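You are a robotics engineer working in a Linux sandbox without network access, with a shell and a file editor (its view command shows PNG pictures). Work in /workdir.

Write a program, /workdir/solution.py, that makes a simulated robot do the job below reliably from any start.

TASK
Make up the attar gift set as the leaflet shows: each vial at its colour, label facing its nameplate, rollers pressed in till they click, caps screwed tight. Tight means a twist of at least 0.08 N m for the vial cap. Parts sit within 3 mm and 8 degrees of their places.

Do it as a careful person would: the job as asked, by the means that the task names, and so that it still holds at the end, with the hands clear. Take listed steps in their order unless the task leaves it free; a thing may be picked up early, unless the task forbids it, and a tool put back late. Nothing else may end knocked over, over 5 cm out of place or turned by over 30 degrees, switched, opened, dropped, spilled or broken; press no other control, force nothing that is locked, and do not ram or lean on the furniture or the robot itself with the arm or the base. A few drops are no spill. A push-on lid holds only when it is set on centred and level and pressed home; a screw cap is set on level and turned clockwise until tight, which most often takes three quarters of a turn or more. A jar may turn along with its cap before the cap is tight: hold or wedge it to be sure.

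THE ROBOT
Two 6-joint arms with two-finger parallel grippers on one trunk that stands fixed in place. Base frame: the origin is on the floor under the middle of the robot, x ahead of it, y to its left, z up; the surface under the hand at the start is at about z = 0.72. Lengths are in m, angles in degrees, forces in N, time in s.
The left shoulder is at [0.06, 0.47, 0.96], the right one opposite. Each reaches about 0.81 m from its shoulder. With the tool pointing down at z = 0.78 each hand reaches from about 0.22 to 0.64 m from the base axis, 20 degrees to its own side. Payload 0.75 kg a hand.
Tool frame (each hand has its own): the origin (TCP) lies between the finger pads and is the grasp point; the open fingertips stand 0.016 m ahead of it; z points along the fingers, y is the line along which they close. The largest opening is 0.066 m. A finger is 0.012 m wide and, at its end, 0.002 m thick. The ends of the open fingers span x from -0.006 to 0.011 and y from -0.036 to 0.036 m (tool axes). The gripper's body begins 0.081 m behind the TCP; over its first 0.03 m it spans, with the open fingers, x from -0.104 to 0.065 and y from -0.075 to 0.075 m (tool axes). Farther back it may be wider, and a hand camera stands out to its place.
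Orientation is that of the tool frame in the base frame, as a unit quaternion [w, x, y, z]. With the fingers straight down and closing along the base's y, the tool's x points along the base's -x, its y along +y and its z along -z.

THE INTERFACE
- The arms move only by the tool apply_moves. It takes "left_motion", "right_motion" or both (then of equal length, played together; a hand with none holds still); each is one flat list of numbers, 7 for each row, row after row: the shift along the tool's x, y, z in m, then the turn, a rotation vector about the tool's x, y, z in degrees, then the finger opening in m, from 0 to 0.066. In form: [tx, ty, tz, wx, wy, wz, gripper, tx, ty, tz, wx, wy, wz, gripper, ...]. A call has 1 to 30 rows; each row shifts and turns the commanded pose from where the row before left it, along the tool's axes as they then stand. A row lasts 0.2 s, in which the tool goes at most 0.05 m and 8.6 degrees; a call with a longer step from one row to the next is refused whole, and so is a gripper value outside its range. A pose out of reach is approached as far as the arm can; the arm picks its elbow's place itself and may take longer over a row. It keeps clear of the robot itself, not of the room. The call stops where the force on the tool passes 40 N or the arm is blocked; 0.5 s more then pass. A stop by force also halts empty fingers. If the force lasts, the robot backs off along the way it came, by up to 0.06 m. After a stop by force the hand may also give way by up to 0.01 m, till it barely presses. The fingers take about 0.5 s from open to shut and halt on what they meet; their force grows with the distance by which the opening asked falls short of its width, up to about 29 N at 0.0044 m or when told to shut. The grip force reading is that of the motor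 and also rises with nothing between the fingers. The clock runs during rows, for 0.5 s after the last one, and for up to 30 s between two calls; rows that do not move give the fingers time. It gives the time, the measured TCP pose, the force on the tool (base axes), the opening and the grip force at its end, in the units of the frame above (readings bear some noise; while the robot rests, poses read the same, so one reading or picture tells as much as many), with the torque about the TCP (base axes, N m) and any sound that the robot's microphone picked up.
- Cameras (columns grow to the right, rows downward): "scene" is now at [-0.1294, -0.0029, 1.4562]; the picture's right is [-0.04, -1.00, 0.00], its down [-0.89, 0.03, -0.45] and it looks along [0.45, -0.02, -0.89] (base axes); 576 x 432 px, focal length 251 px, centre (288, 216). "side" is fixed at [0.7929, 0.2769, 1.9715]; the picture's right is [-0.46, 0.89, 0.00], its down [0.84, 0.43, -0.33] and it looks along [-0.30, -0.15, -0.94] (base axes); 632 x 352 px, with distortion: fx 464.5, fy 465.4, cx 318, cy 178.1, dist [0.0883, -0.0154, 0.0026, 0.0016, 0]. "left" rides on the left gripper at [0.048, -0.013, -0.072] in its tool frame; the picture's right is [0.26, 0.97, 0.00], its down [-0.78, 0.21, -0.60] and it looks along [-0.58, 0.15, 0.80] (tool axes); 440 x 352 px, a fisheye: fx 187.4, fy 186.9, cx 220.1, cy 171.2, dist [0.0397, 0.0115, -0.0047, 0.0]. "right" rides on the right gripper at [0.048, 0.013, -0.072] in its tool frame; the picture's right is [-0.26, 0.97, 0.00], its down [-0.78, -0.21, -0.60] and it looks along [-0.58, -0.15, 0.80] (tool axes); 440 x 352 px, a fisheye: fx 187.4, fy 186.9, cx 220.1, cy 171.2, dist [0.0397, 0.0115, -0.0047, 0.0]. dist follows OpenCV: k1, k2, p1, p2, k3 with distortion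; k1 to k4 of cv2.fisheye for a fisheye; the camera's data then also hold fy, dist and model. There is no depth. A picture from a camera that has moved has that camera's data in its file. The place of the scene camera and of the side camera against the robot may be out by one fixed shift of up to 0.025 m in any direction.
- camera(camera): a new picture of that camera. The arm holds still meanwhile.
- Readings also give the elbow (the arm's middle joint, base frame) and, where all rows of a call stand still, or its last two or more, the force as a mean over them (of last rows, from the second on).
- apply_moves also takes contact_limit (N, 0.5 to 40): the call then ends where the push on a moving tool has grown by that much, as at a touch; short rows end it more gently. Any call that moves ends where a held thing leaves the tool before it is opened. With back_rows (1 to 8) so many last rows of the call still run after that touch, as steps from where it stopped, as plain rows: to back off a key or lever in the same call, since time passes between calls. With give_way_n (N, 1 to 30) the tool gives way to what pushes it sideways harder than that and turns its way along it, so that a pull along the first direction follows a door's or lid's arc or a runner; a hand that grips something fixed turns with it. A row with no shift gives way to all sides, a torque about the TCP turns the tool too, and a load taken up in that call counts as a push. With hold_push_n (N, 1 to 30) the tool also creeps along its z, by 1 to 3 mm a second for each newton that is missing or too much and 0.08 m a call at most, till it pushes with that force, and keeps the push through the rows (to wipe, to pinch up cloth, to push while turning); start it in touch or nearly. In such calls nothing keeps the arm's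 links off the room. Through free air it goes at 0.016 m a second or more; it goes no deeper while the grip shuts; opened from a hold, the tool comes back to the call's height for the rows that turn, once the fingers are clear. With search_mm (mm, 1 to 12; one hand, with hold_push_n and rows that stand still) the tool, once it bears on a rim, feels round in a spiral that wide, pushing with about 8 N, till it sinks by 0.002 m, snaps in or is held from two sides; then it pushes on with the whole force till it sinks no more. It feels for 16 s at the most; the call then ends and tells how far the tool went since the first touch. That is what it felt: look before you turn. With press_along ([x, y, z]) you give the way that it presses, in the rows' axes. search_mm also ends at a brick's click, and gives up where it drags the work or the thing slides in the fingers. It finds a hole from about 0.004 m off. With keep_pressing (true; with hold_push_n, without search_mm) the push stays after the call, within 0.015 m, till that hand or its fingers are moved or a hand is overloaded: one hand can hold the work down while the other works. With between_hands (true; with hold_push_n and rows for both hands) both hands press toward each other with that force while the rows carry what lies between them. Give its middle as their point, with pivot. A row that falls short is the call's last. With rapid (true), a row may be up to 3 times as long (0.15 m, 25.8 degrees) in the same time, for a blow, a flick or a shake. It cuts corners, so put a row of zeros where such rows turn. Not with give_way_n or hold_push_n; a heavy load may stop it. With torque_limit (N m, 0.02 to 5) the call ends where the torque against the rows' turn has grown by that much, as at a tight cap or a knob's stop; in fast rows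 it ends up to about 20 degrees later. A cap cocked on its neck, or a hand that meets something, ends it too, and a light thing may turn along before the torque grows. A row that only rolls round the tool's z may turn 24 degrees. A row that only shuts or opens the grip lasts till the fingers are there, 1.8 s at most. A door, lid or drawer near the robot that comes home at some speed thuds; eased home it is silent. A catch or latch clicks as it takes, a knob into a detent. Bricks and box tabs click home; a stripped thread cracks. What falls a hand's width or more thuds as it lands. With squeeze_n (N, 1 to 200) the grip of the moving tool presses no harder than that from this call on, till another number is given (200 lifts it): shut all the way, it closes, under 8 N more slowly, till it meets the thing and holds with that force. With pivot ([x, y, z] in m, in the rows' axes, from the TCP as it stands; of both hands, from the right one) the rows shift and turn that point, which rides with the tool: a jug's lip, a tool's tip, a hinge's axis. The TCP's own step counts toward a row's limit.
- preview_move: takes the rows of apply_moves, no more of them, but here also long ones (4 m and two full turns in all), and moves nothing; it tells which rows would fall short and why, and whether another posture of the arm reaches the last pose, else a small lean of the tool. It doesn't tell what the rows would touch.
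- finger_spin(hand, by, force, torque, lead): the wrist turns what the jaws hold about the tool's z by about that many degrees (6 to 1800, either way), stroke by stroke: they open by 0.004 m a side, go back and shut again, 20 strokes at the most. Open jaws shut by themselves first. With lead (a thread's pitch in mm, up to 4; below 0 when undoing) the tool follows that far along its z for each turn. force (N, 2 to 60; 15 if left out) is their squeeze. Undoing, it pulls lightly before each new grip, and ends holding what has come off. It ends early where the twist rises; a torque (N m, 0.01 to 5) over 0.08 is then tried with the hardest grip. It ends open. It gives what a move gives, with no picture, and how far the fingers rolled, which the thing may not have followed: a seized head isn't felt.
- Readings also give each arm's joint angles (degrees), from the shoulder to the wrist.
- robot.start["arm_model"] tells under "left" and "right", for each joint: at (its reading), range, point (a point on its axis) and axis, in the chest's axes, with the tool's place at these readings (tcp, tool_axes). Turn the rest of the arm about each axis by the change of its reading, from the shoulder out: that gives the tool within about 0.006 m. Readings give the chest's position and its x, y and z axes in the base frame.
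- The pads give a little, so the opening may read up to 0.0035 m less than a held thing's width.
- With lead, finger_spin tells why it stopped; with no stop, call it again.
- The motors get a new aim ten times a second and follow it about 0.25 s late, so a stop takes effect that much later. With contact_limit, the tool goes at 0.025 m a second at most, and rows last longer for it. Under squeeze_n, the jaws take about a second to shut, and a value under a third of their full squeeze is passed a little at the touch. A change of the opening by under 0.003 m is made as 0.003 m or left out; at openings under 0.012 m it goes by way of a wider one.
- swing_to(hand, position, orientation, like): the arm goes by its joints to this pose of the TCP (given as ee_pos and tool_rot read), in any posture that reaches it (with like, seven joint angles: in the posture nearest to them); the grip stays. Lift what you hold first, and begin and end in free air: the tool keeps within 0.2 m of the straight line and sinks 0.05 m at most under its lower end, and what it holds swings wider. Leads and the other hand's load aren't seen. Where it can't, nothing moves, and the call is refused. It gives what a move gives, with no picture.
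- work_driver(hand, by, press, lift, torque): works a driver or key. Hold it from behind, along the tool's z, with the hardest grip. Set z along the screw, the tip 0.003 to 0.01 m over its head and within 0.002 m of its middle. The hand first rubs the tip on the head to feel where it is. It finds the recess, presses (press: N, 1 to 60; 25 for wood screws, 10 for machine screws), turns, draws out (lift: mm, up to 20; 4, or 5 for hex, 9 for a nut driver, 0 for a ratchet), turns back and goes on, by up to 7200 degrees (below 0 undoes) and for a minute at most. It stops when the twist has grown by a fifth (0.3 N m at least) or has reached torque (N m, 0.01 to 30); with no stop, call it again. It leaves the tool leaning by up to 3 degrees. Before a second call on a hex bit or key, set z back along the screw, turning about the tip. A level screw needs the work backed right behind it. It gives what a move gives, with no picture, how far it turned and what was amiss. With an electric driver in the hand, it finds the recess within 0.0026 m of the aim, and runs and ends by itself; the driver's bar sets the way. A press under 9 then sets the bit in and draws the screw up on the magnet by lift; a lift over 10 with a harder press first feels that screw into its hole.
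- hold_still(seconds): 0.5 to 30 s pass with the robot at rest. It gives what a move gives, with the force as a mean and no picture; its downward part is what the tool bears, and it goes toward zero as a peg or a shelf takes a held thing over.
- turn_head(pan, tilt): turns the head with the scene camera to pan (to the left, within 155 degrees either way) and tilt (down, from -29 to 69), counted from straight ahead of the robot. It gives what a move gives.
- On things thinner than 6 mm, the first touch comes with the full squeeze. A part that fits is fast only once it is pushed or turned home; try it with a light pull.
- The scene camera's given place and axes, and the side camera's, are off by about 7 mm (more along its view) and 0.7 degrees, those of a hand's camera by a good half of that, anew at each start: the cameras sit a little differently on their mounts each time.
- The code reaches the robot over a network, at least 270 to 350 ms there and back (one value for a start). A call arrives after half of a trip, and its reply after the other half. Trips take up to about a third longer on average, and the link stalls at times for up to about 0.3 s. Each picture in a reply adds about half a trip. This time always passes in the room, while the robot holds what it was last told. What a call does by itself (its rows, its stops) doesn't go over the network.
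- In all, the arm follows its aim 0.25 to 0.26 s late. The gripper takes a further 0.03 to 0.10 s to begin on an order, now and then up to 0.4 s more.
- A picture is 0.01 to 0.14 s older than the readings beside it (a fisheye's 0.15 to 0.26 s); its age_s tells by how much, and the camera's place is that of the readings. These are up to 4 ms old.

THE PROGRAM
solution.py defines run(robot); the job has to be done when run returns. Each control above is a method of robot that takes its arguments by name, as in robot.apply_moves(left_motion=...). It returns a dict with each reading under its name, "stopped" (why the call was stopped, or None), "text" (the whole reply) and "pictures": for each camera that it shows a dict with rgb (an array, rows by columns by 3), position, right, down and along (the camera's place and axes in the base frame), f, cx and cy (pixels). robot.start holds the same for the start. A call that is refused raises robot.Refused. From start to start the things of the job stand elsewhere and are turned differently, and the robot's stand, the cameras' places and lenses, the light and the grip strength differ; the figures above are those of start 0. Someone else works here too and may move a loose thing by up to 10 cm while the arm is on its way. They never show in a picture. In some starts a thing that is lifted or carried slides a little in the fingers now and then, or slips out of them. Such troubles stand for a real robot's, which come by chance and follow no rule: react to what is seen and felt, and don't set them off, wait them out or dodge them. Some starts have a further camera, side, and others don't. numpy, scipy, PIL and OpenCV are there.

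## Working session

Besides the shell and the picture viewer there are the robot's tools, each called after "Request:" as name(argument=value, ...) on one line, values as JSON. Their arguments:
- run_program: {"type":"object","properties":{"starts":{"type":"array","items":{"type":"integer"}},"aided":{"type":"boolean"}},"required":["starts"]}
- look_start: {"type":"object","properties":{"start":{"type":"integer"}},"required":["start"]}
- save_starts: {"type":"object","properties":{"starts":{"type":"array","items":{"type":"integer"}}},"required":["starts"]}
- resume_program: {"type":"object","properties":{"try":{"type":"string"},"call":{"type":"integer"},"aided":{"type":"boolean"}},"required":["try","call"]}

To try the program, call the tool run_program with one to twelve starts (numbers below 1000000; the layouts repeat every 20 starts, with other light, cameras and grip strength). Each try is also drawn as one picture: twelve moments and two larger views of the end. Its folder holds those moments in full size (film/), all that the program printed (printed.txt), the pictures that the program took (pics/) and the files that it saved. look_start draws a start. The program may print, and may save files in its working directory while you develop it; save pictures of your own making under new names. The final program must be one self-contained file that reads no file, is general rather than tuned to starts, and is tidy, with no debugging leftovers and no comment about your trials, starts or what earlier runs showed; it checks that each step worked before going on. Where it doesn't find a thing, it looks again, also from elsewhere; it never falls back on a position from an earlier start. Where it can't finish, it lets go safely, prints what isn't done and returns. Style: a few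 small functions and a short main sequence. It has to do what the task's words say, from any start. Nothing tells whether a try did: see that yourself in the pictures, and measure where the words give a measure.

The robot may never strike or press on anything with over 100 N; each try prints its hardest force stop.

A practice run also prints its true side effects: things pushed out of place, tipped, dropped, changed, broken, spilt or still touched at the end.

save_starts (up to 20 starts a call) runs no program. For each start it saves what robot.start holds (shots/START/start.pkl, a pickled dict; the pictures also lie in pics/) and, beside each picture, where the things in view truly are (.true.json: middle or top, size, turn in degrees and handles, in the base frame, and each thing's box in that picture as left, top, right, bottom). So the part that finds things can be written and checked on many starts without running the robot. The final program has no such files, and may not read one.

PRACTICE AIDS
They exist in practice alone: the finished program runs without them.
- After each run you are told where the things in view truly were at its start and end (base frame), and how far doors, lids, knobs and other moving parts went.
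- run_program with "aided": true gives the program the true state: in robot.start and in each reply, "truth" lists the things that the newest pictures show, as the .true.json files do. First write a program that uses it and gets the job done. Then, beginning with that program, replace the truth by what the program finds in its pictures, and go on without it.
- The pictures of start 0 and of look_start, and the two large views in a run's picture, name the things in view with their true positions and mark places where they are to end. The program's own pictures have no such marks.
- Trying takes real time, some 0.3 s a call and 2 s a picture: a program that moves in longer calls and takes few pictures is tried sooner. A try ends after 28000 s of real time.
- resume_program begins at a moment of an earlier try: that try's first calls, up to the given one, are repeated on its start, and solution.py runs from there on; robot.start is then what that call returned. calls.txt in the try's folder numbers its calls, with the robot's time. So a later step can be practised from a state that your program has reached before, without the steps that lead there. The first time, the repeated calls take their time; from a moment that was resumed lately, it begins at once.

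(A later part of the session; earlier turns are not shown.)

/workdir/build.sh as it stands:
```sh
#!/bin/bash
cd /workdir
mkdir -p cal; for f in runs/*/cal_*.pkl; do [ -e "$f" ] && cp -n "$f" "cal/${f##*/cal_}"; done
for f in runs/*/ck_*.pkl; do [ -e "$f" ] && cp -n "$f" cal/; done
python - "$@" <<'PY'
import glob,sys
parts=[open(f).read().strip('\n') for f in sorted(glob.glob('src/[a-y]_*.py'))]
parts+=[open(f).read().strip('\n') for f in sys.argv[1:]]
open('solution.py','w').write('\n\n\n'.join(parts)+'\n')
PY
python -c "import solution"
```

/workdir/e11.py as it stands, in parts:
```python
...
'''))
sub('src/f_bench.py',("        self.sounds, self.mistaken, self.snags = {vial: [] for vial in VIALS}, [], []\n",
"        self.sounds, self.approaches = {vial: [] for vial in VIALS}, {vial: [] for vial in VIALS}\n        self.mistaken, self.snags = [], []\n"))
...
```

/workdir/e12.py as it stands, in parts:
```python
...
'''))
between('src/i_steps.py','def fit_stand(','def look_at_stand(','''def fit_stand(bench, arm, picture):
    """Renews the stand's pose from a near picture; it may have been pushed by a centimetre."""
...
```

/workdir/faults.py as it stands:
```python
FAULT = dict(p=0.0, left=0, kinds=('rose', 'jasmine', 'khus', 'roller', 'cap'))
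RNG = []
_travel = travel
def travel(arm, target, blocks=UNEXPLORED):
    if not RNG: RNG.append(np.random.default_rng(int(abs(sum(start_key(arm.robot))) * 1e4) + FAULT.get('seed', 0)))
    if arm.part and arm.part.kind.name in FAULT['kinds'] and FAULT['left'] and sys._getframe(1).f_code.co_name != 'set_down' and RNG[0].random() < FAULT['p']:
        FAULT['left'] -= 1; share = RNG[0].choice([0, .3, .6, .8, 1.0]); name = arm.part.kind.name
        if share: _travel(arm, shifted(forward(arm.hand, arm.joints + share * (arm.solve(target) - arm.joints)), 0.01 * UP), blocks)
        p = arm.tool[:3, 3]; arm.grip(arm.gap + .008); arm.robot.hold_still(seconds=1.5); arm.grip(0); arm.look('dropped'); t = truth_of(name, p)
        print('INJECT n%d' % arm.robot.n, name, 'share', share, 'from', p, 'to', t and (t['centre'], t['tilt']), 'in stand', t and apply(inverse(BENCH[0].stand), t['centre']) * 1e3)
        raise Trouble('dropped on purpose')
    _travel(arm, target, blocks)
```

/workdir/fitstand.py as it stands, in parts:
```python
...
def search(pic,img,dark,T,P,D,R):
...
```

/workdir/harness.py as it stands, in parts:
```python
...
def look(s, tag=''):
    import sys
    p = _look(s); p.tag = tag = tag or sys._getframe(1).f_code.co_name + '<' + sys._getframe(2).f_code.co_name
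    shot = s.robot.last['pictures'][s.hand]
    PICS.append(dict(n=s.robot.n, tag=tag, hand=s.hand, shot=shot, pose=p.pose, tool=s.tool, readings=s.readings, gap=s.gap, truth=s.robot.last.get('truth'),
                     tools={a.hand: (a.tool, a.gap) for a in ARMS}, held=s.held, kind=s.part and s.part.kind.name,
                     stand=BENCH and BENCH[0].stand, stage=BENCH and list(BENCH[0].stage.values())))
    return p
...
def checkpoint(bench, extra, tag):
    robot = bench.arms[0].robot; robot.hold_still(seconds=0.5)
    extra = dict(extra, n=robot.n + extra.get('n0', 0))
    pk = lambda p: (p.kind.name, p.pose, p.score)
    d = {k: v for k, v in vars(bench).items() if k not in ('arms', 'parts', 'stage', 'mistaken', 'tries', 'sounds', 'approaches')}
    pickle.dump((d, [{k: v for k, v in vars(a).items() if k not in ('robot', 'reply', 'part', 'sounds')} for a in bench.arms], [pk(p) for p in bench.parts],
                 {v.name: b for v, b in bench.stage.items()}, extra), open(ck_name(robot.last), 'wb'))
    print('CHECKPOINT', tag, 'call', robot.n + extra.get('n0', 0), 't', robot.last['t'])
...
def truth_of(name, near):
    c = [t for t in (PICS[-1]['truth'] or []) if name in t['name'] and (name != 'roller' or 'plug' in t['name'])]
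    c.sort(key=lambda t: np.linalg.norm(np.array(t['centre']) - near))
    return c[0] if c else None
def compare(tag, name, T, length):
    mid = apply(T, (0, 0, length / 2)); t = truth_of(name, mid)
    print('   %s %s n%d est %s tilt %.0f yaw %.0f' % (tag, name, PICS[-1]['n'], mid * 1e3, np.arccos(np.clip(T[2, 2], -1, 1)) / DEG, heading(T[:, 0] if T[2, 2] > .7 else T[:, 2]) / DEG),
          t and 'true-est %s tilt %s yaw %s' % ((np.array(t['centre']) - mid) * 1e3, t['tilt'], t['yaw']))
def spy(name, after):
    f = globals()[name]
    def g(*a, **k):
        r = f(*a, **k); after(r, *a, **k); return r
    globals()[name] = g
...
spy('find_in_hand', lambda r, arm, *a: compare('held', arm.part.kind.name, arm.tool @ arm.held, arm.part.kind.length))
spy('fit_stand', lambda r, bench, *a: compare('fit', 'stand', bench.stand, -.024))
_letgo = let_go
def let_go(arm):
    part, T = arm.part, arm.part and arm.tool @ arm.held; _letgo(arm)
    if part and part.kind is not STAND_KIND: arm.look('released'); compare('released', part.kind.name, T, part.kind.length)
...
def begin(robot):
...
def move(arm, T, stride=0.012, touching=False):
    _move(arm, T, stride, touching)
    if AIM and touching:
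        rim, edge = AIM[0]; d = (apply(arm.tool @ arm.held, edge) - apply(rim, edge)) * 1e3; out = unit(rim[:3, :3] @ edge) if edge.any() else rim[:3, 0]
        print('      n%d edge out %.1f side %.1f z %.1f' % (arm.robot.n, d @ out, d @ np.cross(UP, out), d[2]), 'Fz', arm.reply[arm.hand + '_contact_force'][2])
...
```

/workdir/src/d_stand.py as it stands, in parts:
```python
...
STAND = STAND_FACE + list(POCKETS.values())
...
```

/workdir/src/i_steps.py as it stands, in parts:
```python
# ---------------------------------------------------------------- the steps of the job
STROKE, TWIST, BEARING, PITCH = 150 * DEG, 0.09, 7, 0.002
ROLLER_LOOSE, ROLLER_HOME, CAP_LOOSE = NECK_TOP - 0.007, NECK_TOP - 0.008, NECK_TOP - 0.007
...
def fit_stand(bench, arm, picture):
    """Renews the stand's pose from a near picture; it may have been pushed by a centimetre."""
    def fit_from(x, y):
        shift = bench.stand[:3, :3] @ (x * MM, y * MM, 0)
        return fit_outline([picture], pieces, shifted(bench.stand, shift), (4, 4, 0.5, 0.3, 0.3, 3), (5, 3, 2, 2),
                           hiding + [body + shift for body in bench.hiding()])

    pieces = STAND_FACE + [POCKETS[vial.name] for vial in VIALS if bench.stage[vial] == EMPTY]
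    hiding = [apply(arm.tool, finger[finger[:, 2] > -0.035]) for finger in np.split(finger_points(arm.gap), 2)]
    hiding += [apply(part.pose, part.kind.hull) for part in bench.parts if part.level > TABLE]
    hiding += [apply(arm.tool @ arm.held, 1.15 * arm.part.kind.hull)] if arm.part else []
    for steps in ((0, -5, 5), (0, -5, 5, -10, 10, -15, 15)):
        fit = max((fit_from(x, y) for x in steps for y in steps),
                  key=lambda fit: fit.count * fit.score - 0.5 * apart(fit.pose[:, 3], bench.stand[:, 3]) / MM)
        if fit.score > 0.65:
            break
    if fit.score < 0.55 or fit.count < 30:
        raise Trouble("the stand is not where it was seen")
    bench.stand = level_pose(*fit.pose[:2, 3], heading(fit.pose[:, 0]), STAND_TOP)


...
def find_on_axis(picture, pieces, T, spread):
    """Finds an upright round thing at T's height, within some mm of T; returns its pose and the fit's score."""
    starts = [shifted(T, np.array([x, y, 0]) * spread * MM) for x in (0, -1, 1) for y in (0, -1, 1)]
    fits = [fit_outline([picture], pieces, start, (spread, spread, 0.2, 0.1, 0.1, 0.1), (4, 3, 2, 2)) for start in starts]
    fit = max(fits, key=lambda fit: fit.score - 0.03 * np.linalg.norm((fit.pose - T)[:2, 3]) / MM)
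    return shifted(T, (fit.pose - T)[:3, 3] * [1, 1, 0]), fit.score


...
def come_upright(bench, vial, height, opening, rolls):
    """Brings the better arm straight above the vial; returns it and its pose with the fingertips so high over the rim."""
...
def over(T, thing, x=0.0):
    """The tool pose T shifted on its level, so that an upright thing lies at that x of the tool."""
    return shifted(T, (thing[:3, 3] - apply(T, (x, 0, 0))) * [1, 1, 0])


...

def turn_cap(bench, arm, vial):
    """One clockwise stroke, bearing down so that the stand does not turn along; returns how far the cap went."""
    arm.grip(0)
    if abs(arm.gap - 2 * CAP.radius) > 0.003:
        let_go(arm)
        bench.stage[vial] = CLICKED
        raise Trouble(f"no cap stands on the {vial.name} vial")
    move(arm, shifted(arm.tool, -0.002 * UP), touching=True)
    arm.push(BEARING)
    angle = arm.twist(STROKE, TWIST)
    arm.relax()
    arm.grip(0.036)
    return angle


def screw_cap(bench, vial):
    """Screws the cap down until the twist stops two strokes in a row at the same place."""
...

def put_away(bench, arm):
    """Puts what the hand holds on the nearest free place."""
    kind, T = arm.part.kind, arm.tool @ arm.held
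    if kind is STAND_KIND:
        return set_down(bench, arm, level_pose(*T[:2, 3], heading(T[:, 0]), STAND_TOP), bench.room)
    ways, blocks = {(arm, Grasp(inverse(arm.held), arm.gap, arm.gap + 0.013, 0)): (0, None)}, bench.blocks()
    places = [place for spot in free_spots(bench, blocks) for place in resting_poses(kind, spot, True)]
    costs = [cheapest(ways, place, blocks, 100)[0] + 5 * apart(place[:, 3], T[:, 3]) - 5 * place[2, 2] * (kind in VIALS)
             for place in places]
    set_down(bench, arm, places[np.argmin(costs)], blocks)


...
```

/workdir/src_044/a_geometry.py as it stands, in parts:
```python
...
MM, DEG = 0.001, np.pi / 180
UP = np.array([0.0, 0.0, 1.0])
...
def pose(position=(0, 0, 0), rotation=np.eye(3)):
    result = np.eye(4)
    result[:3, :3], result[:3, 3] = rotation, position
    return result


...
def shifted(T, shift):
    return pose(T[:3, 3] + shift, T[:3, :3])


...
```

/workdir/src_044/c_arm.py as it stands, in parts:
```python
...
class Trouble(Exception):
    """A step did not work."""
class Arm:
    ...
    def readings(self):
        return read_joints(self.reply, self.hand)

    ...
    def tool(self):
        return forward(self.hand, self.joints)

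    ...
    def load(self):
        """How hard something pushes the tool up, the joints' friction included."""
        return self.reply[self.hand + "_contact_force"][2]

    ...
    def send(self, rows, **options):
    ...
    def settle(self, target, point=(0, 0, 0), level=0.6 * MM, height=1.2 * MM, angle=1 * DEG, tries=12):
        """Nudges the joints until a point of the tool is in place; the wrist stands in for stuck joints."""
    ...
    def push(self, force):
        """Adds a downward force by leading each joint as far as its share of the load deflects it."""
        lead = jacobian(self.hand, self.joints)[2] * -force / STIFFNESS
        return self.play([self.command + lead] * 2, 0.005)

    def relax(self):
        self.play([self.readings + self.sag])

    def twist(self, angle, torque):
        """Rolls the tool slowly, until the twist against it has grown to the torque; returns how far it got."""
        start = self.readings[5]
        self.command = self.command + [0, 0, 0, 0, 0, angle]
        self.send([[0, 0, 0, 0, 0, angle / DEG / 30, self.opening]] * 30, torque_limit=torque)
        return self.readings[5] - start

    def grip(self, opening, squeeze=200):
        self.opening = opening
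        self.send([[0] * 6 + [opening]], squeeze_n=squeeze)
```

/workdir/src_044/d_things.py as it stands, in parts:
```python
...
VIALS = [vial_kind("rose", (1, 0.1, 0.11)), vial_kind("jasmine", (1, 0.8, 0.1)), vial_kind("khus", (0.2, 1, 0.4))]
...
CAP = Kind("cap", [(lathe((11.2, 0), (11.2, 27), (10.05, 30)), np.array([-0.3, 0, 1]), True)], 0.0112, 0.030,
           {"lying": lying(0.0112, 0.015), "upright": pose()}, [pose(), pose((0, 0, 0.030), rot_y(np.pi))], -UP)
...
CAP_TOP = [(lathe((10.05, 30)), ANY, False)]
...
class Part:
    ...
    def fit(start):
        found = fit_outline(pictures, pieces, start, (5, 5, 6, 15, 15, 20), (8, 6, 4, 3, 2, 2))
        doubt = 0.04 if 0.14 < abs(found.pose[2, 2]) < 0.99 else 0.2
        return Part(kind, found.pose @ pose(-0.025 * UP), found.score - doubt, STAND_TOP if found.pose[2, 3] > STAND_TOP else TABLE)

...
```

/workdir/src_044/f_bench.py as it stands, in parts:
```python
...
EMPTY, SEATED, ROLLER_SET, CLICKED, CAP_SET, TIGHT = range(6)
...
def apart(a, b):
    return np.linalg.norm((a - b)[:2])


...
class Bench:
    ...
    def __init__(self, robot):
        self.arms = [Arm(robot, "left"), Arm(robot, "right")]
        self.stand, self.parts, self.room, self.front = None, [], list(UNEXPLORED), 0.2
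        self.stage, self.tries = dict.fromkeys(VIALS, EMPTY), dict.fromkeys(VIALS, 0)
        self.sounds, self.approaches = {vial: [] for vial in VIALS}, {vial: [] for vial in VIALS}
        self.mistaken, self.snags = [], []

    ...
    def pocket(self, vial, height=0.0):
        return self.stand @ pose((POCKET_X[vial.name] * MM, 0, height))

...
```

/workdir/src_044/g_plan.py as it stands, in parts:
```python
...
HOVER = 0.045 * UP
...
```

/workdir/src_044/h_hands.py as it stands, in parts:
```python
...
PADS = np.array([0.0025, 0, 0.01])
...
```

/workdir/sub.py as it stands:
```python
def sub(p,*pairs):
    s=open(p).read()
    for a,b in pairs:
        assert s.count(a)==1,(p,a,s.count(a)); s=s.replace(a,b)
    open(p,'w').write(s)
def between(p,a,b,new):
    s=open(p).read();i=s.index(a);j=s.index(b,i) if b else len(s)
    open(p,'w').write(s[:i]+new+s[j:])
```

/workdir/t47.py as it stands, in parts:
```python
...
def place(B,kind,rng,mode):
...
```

```bash
cd /workdir && cat runs/*/out.txt | grep -a "turned n" | awk '{printf "%s ", $3}' | sed 's/1[45][0-9] /F/g' | fold -w 220 | head -20
```

```text
FFFFFF12 8 FFFFFF28 2 FFFFFF10 12 FFFFFF24 23 0 0 0 0 0 0 0 0 FFFFFF10 FFFFFF4 FFFFFF10 17 FFFFFF10 8 FFFFF138 8 FFFFF137 5 FFFFFF2 1 FFFFFF9 2 FFFFFF2 3 FFFFFF13 14 FFFFFF5 3 FFFFFF7 5 FFFFFF7 12 FFFFFF3 3 FFFFFF1 6 FFF
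FFF3 5 FFFFF138 21 FFFFFF6 FFFFFF7 FFFFFF15 12 FFFFFF11 8 FFFFFF5 FFFFFF6 6 FFFFFF28 3 FFFFF137 18 FFFFFF36 3 FFFFFF8 3 FFFFFF10 10 FFFFFF11 FFFFF137 17 FFFFFF3 2 FFFFFF3 FFFFFF7 8 FFFFFF10 8 FFFFFF2 2 FFFFFF8 13 FFFFFF6
 5 FFFFFF7 FFFFFF2 2 FFFFFF18 14 FFFFFF4 FFFFFF4 FFFFFF11 11 FFFFF134 15 FFFFF137 20 FFFFFF4 2 FFFFFF6 3 FFFFFF17 FFFFFF13 FFFFF137 7 FFFFFF2 FFFFFF3 4 FFFFFF9 10 FFFFFF1 2 FFFFFF10 5 FFFFFF2 FFFFFF14 12 FFFFFF6 1 FFFFFF
2 FFFFFF11 9 FFFFFF9 8 FFFFFF11 9 FFFFFF10 8 FFFFFFF6 5 FFFFFF11 5 FFFFF3 3 FFFFFF8 FFFFFF15 11 FFFFFF18 19 F
```

```bash
cd /workdir && export OMP_NUM_THREADS=1; cat runs/*/out.txt | grep -ao "heard: [a-z ,]*" | sort | uniq -c; grep -al "turned n" runs/*/out.txt | while read f; do [ -e $(dirname $f)/log.pkl ] && echo -n "$(basename $(dirname $f)) "; done; cat > t70.py <<'E'
import pickle,sys,numpy as np
for run in sys.argv[1:]:
    D=pickle.load(open(f'runs/{run}/log.pkl','rb'));L=D['log']
    for k,(_,n,name,kw,r) in enumerate(L):
        if 'torque_limit' in kw:
            h='left' if 'left_motion' in kw else 'right';b=L[k-1][4]
            print(run,n,'Mz %.2f -> %.2f'%(b[h+'_wrist_torque'][2],r[h+'_wrist_torque'][2]),'roll %.0f'%(r[h+'_joint angles'][6]-b[h+'_joint angles'][6]),'Fz',r[h+'_contact_force'][2],(r['stopped'] or '')[:150])
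E
```

```text
     97 heard: snap
      4 heard: thud
      1 heard: thud, thud, thud
020_start0 021_start0 044_start47 
```

```bash
cd /workdir && python t70.py 020_start0 021_start0 | head -30; grep -a "turned n" runs/020_start0/out.txt | tail -12 | sed 's/  */ /g' | cut -c1-170
```

```text
020_start0 9 Mz -0.01 -> 0.04 roll 150 Fz 4.5 
020_start0 17 Mz -0.01 -> 0.05 roll 150 Fz 5.9 
020_start0 25 Mz -0.01 -> -0.03 roll 150 Fz 7.1 
020_start0 36 Mz 0.01 -> 0.00 roll 150 Fz 10.8 
020_start0 46 Mz -0.02 -> 0.03 roll 150 Fz 9.1 
020_start0 60 Mz -0.02 -> 0.11 roll 149 Fz 4.5 
020_start0 71 Mz 0.03 -> -0.07 roll 12 Fz 3.2 stopped in row 4 (right hand): the torque grew by the amount asked; the commanded pose is now the measured one
020_start0 81 Mz -0.02 -> -0.06 roll 8 Fz 1.7 stopped in row 3 (right hand): the torque grew by the amount asked; the commanded pose is now the measured one
020_start0 93 Mz -0.04 -> 0.02 roll 150 Fz 4.4 
020_start0 105 Mz -0.03 -> -0.04 roll 150 Fz 9.4 
020_start0 115 Mz 0.00 -> 0.05 roll 150 Fz 9.8 
020_start0 127 Mz -0.04 -> 0.00 roll 150 Fz 10.5 
020_start0 136 Mz -0.02 -> 0.06 roll 150 Fz 7.5 
020_start0 146 Mz 0.02 -> 0.00 roll 142 Fz 2.0 stopped in row 30 (right hand): the torque grew by the amount asked; the commanded pose is now the measured one
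020_start0 155 Mz -0.02 -> 0.01 roll 28 Fz 1.6 stopped in row 7 (right hand): the torque grew by the amount asked; the commanded pose is now the measured one
020_start0 163 Mz 0.03 -> -0.04 roll 2 Fz 1.9 stopped in row 3 (right hand): the torque grew by the amount asked; the commanded pose is now the measured one
020_start0 180 Mz -0.02 -> 0.06 roll -149 Fz 9.6 
020_start0 193 Mz 0.00 -> 0.02 roll -150 Fz 9.0 
020_start0 201 Mz 0.05 -> 0.07 roll -149 Fz 6.9 
020_start0 209 Mz 0.01 -> 0.06 roll -150 Fz 7.2 
020_start0 218 Mz 0.06 -> 0.04 roll -149 Fz 12.0 
020_start0 232 Mz 0.03 -> 0.13 roll -149 Fz 12.5 
020_start0 244 Mz 0.03 -> -0.03 roll -10 Fz 0.3 stopped in row 3 (left hand): the torque grew by the amount asked; the commanded pose is now the measured one
020_start0 255 Mz -0.09 -> 0.00 roll -12 Fz -0.4 stopped in row 4 (left hand): the torque grew by the amount asked; the commanded pose is now the measured one
021_start0 13 Mz -0.03 -> 0.04 roll 150 Fz 12.6 
021_start0 25 Mz -0.01 -> 0.04 roll 149 Fz 11.3 
021_start0 36 Mz -0.05 -> -0.01 roll 150 Fz 13.0 
021_start0 47 Mz -0.02 -> 0.03 roll 150 Fz 14.0 
021_start0 57 Mz -0.02 -> 0.02 roll 149 Fz 13.5 
021_start0 68 Mz -0.03 -> 0.14 roll 149 Fz 12.4 
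 turned n138 150 before: cap [0.355, -0.05, 0.793] 147.0 0 vial [0.355, -0.05, 0.758] 141.0 stand [0.356, -0.05, 0.732] 142.0 tool [354.01 -51.79 803.34]
 turned n148 142 before: cap [0.355, -0.051, 0.792] -3.0 0 vial [0.355, -0.051, 0.758] 141.0 stand [0.355, -0.051, 0.732] 142.0 tool [354.01 -51.57 803.17]
 turned n157 28 before: cap [0.355, -0.051, 0.792] -145.0 0 vial [0.355, -0.051, 0.758] 139.0 stand [0.355, -0.051, 0.732] 142.0 tool [353.5 -53.22 802.39]
 turned n165 2 before: cap [0.353, -0.053, 0.791] -151.0 0 vial [0.353, -0.053, 0.758] 139.0 stand [0.354, -0.053, 0.732] 141.0 tool [352.65 -55.29 803.71]
 turned n182 149 before: cap [0.31, -0.018, 0.796] 45.0 0 vial [0.31, -0.018, 0.758] 138.0 stand [0.353, -0.055, 0.732] 138.0 tool [309.08 -15.27 800.28]
 turned n195 150 before: cap [0.309, -0.015, 0.796] -95.0 0 vial [0.309, -0.015, 0.758] 139.0 stand [0.351, -0.053, 0.732] 138.0 tool [307.74 -12.19 803.43]
 turned n203 149 before: cap [0.308, -0.012, 0.795] 116.0 0 vial [0.308, -0.012, 0.758] 137.0 stand [0.35, -0.051, 0.732] 137.0 tool [306.93 -9.14 804.01]
 turned n211 150 before: cap [0.307, -0.009, 0.794] -34.0 0 vial [0.307, -0.009, 0.758] 136.0 stand [0.348, -0.048, 0.732] 137.0 tool [304.99 -8.23 804.78]
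 turned n220 149 before: cap [0.306, -0.007, 0.793] 177.0 0 vial [0.306, -0.007, 0.758] 137.0 stand [0.347, -0.047, 0.732] 137.0 tool [305.69 -7.24 803.25]
 turned n234 149 before: cap [0.306, -0.007, 0.792] 27.0 0 vial [0.306, -0.007, 0.758] 137.0 stand [0.347, -0.046, 0.732] 137.0 tool [305.44 -4.68 801.77]
 turned n246 10 before: cap [0.306, -0.006, 0.792] -122.0 0 vial [0.306, -0.006, 0.758] 136.0 stand [0.347, -0.045, 0.732] 136.0 tool [305.53 -8. 806.83]
 turned n257 12 before: cap [0.306, -0.007, 0.792] -131.0 0 vial [0.306, -0.007, 0.758] 136.0 stand [0.346, -0.045, 0.732] 136.0 tool [305.78 -8.64 801.42]
```

```bash
cd /workdir && cat > exp.py <<'E'
def main(robot):
    bench, extra = begin(robot); vial = VIALS[1]
    screw_cap(bench, vial)
    checkpoint(bench, extra, 'tight')
    arm, T = come_upright(bench, vial, 0.004, 0.036, [-75])
    picture = arm.look(); fit_stand(bench, arm, picture)
    cap, score = find_on_axis(picture, CAP_TOP, bench.pocket(vial, CAP_LOOSE - .005), 1.5)
    T = over(T, cap, 0.7 * MM); move(arm, T); arm.settle(T, PADS, level=0.7 * MM, tries=6)
    def steps(tag, count, size, see):
        r0 = arm.readings[5]
        for k in range(count):
            arm.command = arm.command + [0, 0, 0, 0, 0, size * DEG]
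            arm.send([[0, 0, 0, 0, 0, size, arm.opening]] + [[0] * 6 + [arm.opening]] * 2)
            M = np.mean([robot.hold_still(seconds=0.5)[arm.hand + '_wrist_torque'][2] for _ in range(5)])
            s = ''
            if see:
                arm.look(); s = [(truth_of(n, arm.tool[:3, 3]) or {}).get('yaw') for n in ('vial cap', 'attar vial', 'stand')]
            print('STEP', tag, 'roll %.1f lag %.2f M %.3f' % ((arm.readings[5] - r0) / DEG, (arm.command - arm.readings)[5] / DEG, M), s)
            if abs(M) > .6: break
    steps('free', 4, 1.0, False)
    arm.grip(0); move(arm, shifted(arm.tool, -0.002 * UP), touching=True); arm.push(BEARING)
    steps('on', 30, 1.0, True)
    arm.relax(); arm.push(BEARING)
    steps('back', 22, -2.5, True)
    arm.relax(); let_go(arm)
    print('END')
E
./build.sh harness.py faults.py exp.py
```

```text
(no output)
```

Request:
resume_program(try="040_start47", call=666, aided=true)

```text
start 47: the program ran to its end; ended at 2099 s after 482 calls; force stops 0; side effects: none; picture: runs/045_start47/film.png
truly, at the start (base frame, m): attar gift stand middle [0.403, -0.008, 0.732], turned -180.0 degrees; rose attar vial middle [0.477, -0.293, 0.75], turned 173.0 degrees; jasmine attar vial middle [0.384, -0.173, 0.75], turned -121.0 degrees; khus attar vial middle [0.26, -0.127, 0.75], turned -56.0 degrees; roller plug middle [0.517, 0.098, 0.727], turned 145.0 degrees; vial cap middle [0.321, 0.139, 0.731], turned 136.0 degrees; roller plug middle [0.602, 0.213, 0.727], turned -107.0 degrees; vial cap middle [0.357, 0.078, 0.731], turned -29.0 degrees; roller plug middle [0.282, -0.001, 0.727], turned -122.0 degrees; vial cap middle [0.342, 0.284, 0.731], turned -42.0 degrees; leaflet middle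 [0.75, 0.073, 0.853], turned -96.0 degrees
truly, at the end (base frame, m): attar gift stand middle [0.386, -0.079, 0.732], turned -179.0 degrees; rose attar vial middle [0.442, -0.079, 0.758], turned -180.0 degrees; jasmine attar vial middle [0.386, -0.079, 0.758], turned -177.0 degrees; khus attar vial middle [0.33, -0.08, 0.758], turned -179.0 degrees; vial cap middle [0.321, 0.139, 0.731], turned 136.0 degrees; roller plug middle [0.442, -0.079, 0.791], turned 121.0 degrees; vial cap middle [0.357, 0.078, 0.731], turned -29.0 degrees; vial cap middle [0.386, -0.079, 0.792], turned -81.0 degrees; leaflet middle [0.75, 0.073, 0.853], turned -96.0 degrees; new dial middle [0.49, -0.49, 0.727], turned -90.0 degrees
29 M -0.054 [-81.0, -177.0, -179.0]
END
```

```bash
cd /workdir && grep -a "turned n\|STEP\|heard\|Error\|TROUBLE" runs/045_start47/out.txt | sed 's/  */ /g; s/STEP //; s/\.0\([],]\)/\1/g' | cut -c1-120
```

```text
 turned n11 149 before: cap [0.384, -0.084, 0.796] 51.0 0 vial [0.384, -0.084, 0.758] -178.0 stand [0.384, -0.083, 0.732
 turned n24 150 before: cap [0.384, -0.083, 0.796] -99.0 0 vial [0.384, -0.083, 0.758] -179.0 stand [0.384, -0.083, 0.73
 turned n34 150 before: cap [0.384, -0.083, 0.795] 110.0 0 vial [0.384, -0.083, 0.758] -179.0 stand [0.384, -0.083, 0.73
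 turned n44 150 before: cap [0.384, -0.083, 0.794] -40.0 0 vial [0.384, -0.083, 0.758] -180.0 stand [0.384, -0.082, 0.73
 turned n57 150 before: cap [0.385, -0.082, 0.793] 170.0 0 vial [0.385, -0.082, 0.758] 180.0 stand [0.384, -0.082, 0.732
 turned n67 142 before: cap [0.385, -0.082, 0.792] 20.0 0 vial [0.385, -0.082, 0.758] 179.0 stand [0.385, -0.082, 0.732]
 turned n76 6 before: cap [0.385, -0.081, 0.792] -121.0 0 vial [0.385, -0.081, 0.758] -179.0 stand [0.385, -0.082, 0.732
free roll 1.3 lag 0.72 M -0.022 
free roll 1.7 lag 1.31 M 0.024 
free roll 2.9 lag 1.10 M 0.028 
free roll 3.8 lag 1.21 M 0.042 
on roll 0.4 lag 1.71 M 0.040 [-129, -179, -178]
on roll 1.3 lag 1.80 M 0.056 [-130, 180, -178]
on roll 2.4 lag 1.71 M 0.028 [-131, 179, -178]
on roll 3.3 lag 1.80 M 0.094 [-132, 178, -178]
on roll 4.0 lag 2.10 M 0.112 [-132, 178, -178]
on roll 5.1 lag 2.01 M 0.128 [-132, 178, -178]
on roll 5.8 lag 2.31 M 0.206 [-133, 178, -179]
on roll 6.9 lag 2.20 M 0.218 [-134, 178, -179]
on roll 7.3 lag 2.81 M 0.264 [-134, 177, -179]
on roll 8.6 lag 2.50 M 0.200 [-134, 177, -179]
on roll 9.9 lag 2.20 M 0.204 [-135, 177, -179]
on roll 10.5 lag 2.61 M 0.216 [-135, 177, -179]
on roll 11.7 lag 2.42 M 0.190 [-135, 177, -179]
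on roll 13.2 lag 1.91 M 0.172 [-135, 177, -180]
on roll 13.9 lag 2.20 M 0.180 [-135, 177, -180]
on roll 14.9 lag 2.20 M 0.154 [-135, 177, -180]
on roll 16.0 lag 2.11 M 0.134 [-135, 176, -180]
on roll 17.0 lag 2.11 M 0.102 [-135, 176, -180]
on roll 18.1 lag 2.00 M 0.126 [-135, 176, 180]
on roll 19.3 lag 1.80 M 0.118 [-135, 176, 180]
on roll 20.5 lag 1.60 M 0.092 [-135, 176, 180]
on roll 21.4 lag 1.70 M 0.082 [-135, 176, 180]
on roll 22.8 lag 1.30 M 0.068 [-135, 176, 180]
on roll 23.9 lag 1.21 M 0.052 [-135, 176, 180]
on roll 24.9 lag 1.20 M 0.048 [-135, 176, 180]
on roll 25.9 lag 1.21 M 0.040 [-136, 176, 180]
on roll 27.0 lag 1.10 M 0.054 [-136, 176, 180]
on roll 27.5 lag 1.61 M 0.038 [-136, 176, 179]
on roll 28.6 lag 1.51 M 0.060 [-136, 176, 179]
on roll 29.5 lag 1.61 M 0.088 [-136, 176, 179]
back roll -2.2 lag 0.70 M -0.000 [-133, 178, 179]
back roll -4.4 lag 0.39 M 0.004 [-131, -179, 179]
back roll -6.7 lag 0.20 M -0.028 [-129, -177, 179]
back roll -8.6 lag -0.40 M -0.154 [-127, -177, 180]
back roll -10.6 lag -0.89 M -0.194 [-125, -176, 180]
back roll -14.1 lag 0.11 M -0.130 [-122, -176, 180]
back roll -16.2 lag -0.30 M -0.190 [-119, -176, -180]
back roll -18.6 lag -0.41 M -0.138 [-117, -176, -180]
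back roll -21.7 lag 0.20 M -0.098 [-114, -176, -180]
back roll -23.9 lag -0.11 M -0.110 [-112, -176, -180]
back roll -26.7 lag 0.20 M -0.050 [-109, -176, -180]
back roll -29.2 lag 0.20 M -0.078 [-106, -176, -179]
back roll -32.1 lag 0.60 M -0.028 [-104, -176, -179]
back roll -33.9 lag -0.10 M -0.086 [-102, -176, -179]
back roll -36.9 lag 0.39 M -0.008 [-99, -176, -179]
back roll -39.4 lag 0.39 M -0.046 [-96, -176, -179]
back roll -42.1 lag 0.59 M -0.002 [-93, -176, -179]
back roll -44.6 lag 0.59 M 0.006 [-91, -176, -179]
back roll -47.0 lag 0.50 M -0.002 [-89, -176, -179]
back roll -49.9 lag 0.89 M 0.008 [-86, -176, -179]
back roll -51.8 lag 0.29 M -0.038 [-84, -176, -179]
back roll -54.3 lag 0.29 M -0.054 [-81, -177, -179]
```

```bash
cd /workdir && cat > t71.py <<'E'
import glob,re,sys,numpy as np
for f in sorted(sum([glob.glob('runs/%s_start*/out.txt'%r) for r in sys.argv[1:]],[])):
    out=[];cur=[]
    for l in open(f,errors='ignore'):
        m=re.search(r'turned n\d+ (\S+) before: cap \[.*?\] (\S+) \S+ vial \[.*?\] (\S+)',l)
        if m: cur.append([float(x) for x in m.groups()])
        elif cur and l.startswith(('CHECK','TROUBLE')):
            c=np.array(cur);rel=c[:,1]-c[:,2];d=(-np.diff(rel)+90)%360-90;out.append('%d+(%d)'%(d.sum(),c[-1,0]));cur=[]
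    print(f[5:-8],*out,end=' | ')
E
python t71.py 039 040 045
```

```text
039_start25 | 039_start28 897+(5) 889+(7) 895+(2) | 039_start30 900+(14) 892+(4) 893+(4) | 039_start32 894+(11) 890+(15) 893+(20) | 040_start40 897+(2) 897+(3) 892+(17) | 040_start41 888+(13) 887+(7) 897+(2) | 040_start42 900+(4) 895+(10) 900+(2) | 040_start43 | 040_start44 900+(5) 891+(2) 896+(12) | 040_start45 900+(1) 894+(2) 897+(9) | 040_start46 895+(8) 896+(9) 895+(8) | 040_start47 0+(150) 890+(5) 900+(5) 750+(3) | 040_start48 | 040_start49 893+(8) 900+(11) 900+(19) | 045_start47 891+(6) | 
```

```bash
cd /workdir && cat > e13.py <<'E'
from sub import *
sub('src/i_steps.py',
 ('150 * DEG, 0.09, 7, 0.002','150 * DEG, 0.1, 7, 0.002'),
 ('if fit.score > 0.65:','if fit.score > 0.8:'),
 ('if fit.score < 0.55 or fit.count < 30:','if fit.score < 0.6 or fit.count < 30:'))
between('src/i_steps.py','def turn_cap(','def put_away(','''def turn_cap(bench, arm, vial, stroke):
    """One stroke, bearing down so that the stand does not turn along; returns how far the cap went."""
    arm.grip(0)
    if abs(arm.gap - 2 * CAP.radius) > 0.003:
        let_go(arm)
        bench.stage[vial] = CLICKED
        raise Trouble(f"no cap stands on the {vial.name} vial")
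    move(arm, shifted(arm.tool, -0.002 * UP), touching=True)
    arm.push(BEARING)
    angle = arm.twist(stroke, TWIST if stroke > 0 else 3 * TWIST)
    arm.relax()
    arm.grip(0.036)
    return angle


def screw_cap(bench, vial):
    """Screws the cap down until the twist stops two strokes in a row at the same place.

    A cap that binds within three quarters of a turn is cocked, and is turned back.
    """
    arm, T = come_upright(bench, vial, 0.004, 0.036, [-STROKE / 2 / DEG])
    stopped = bound = False
    for _ in range(12):
        picture, sunk = arm.look(), min(bench.turns[vial] * PITCH, 0.005)
        fit_stand(bench, arm, picture)
        cap, score = find_on_axis(picture, CAP_TOP, bench.pocket(vial, CAP_LOOSE - sunk), 1.5)
        T = over(T, cap if score > 0.55 else bench.pocket(vial), 0.7 * MM)
        move(arm, T)
        arm.settle(T, PADS, level=0.7 * MM, tries=6)
        angle = turn_cap(bench, arm, vial, -STROKE / 2 if bound else STROKE)
        bench.turns[vial] += angle / (2 * np.pi)
        stopped, bound = not bound and angle < STROKE - 4 * DEG, not bound and stopped and angle < 45 * DEG
        if bound and bench.turns[vial] > 0.75:
            return move(arm, shifted(arm.tool, HOVER))
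        move(arm, T)
    raise Trouble(f"the {vial.name} vial's cap does not get tight")


''')
sub('src/f_bench.py',('''        self.stage, self.tries = dict.fromkeys(VIALS, EMPTY), dict.fromkeys(VIALS, 0)
''','''        self.stage, self.tries, self.turns = (dict.fromkeys(VIALS, first) for first in (EMPTY, 0, 0.0))
'''))
sub('harness.py',("'tries', 'sounds', 'approaches')","'tries', 'sounds', 'approaches', 'turns')"),
 ("spy('fit_stand', lambda r, bench, *a: compare('fit', 'stand', bench.stand, -.024))",
  """FITS = []
spy('fit_outline', lambda r, pics, pieces, *a, **k: FITS.append(r) if pieces[0] is STAND[0] else None)
_fs = fit_stand
def fit_stand(bench, *a):
    FITS.clear(); was = bench.stand
    try: _fs(bench, *a)
    finally:
        f = max(FITS, key=lambda f: f.count * f.score - 0.5 * apart(f.pose[:, 3], was[:, 3]) / MM)
        compare('fit(%.2f %d moved %.1f)' % (f.score, f.count, apart(f.pose[:, 3], was[:, 3]) * 1e3), 'stand', bench.stand, -.024)"""))
E
python e13.py && ./dbuild.sh
```

```text
(no output)
```

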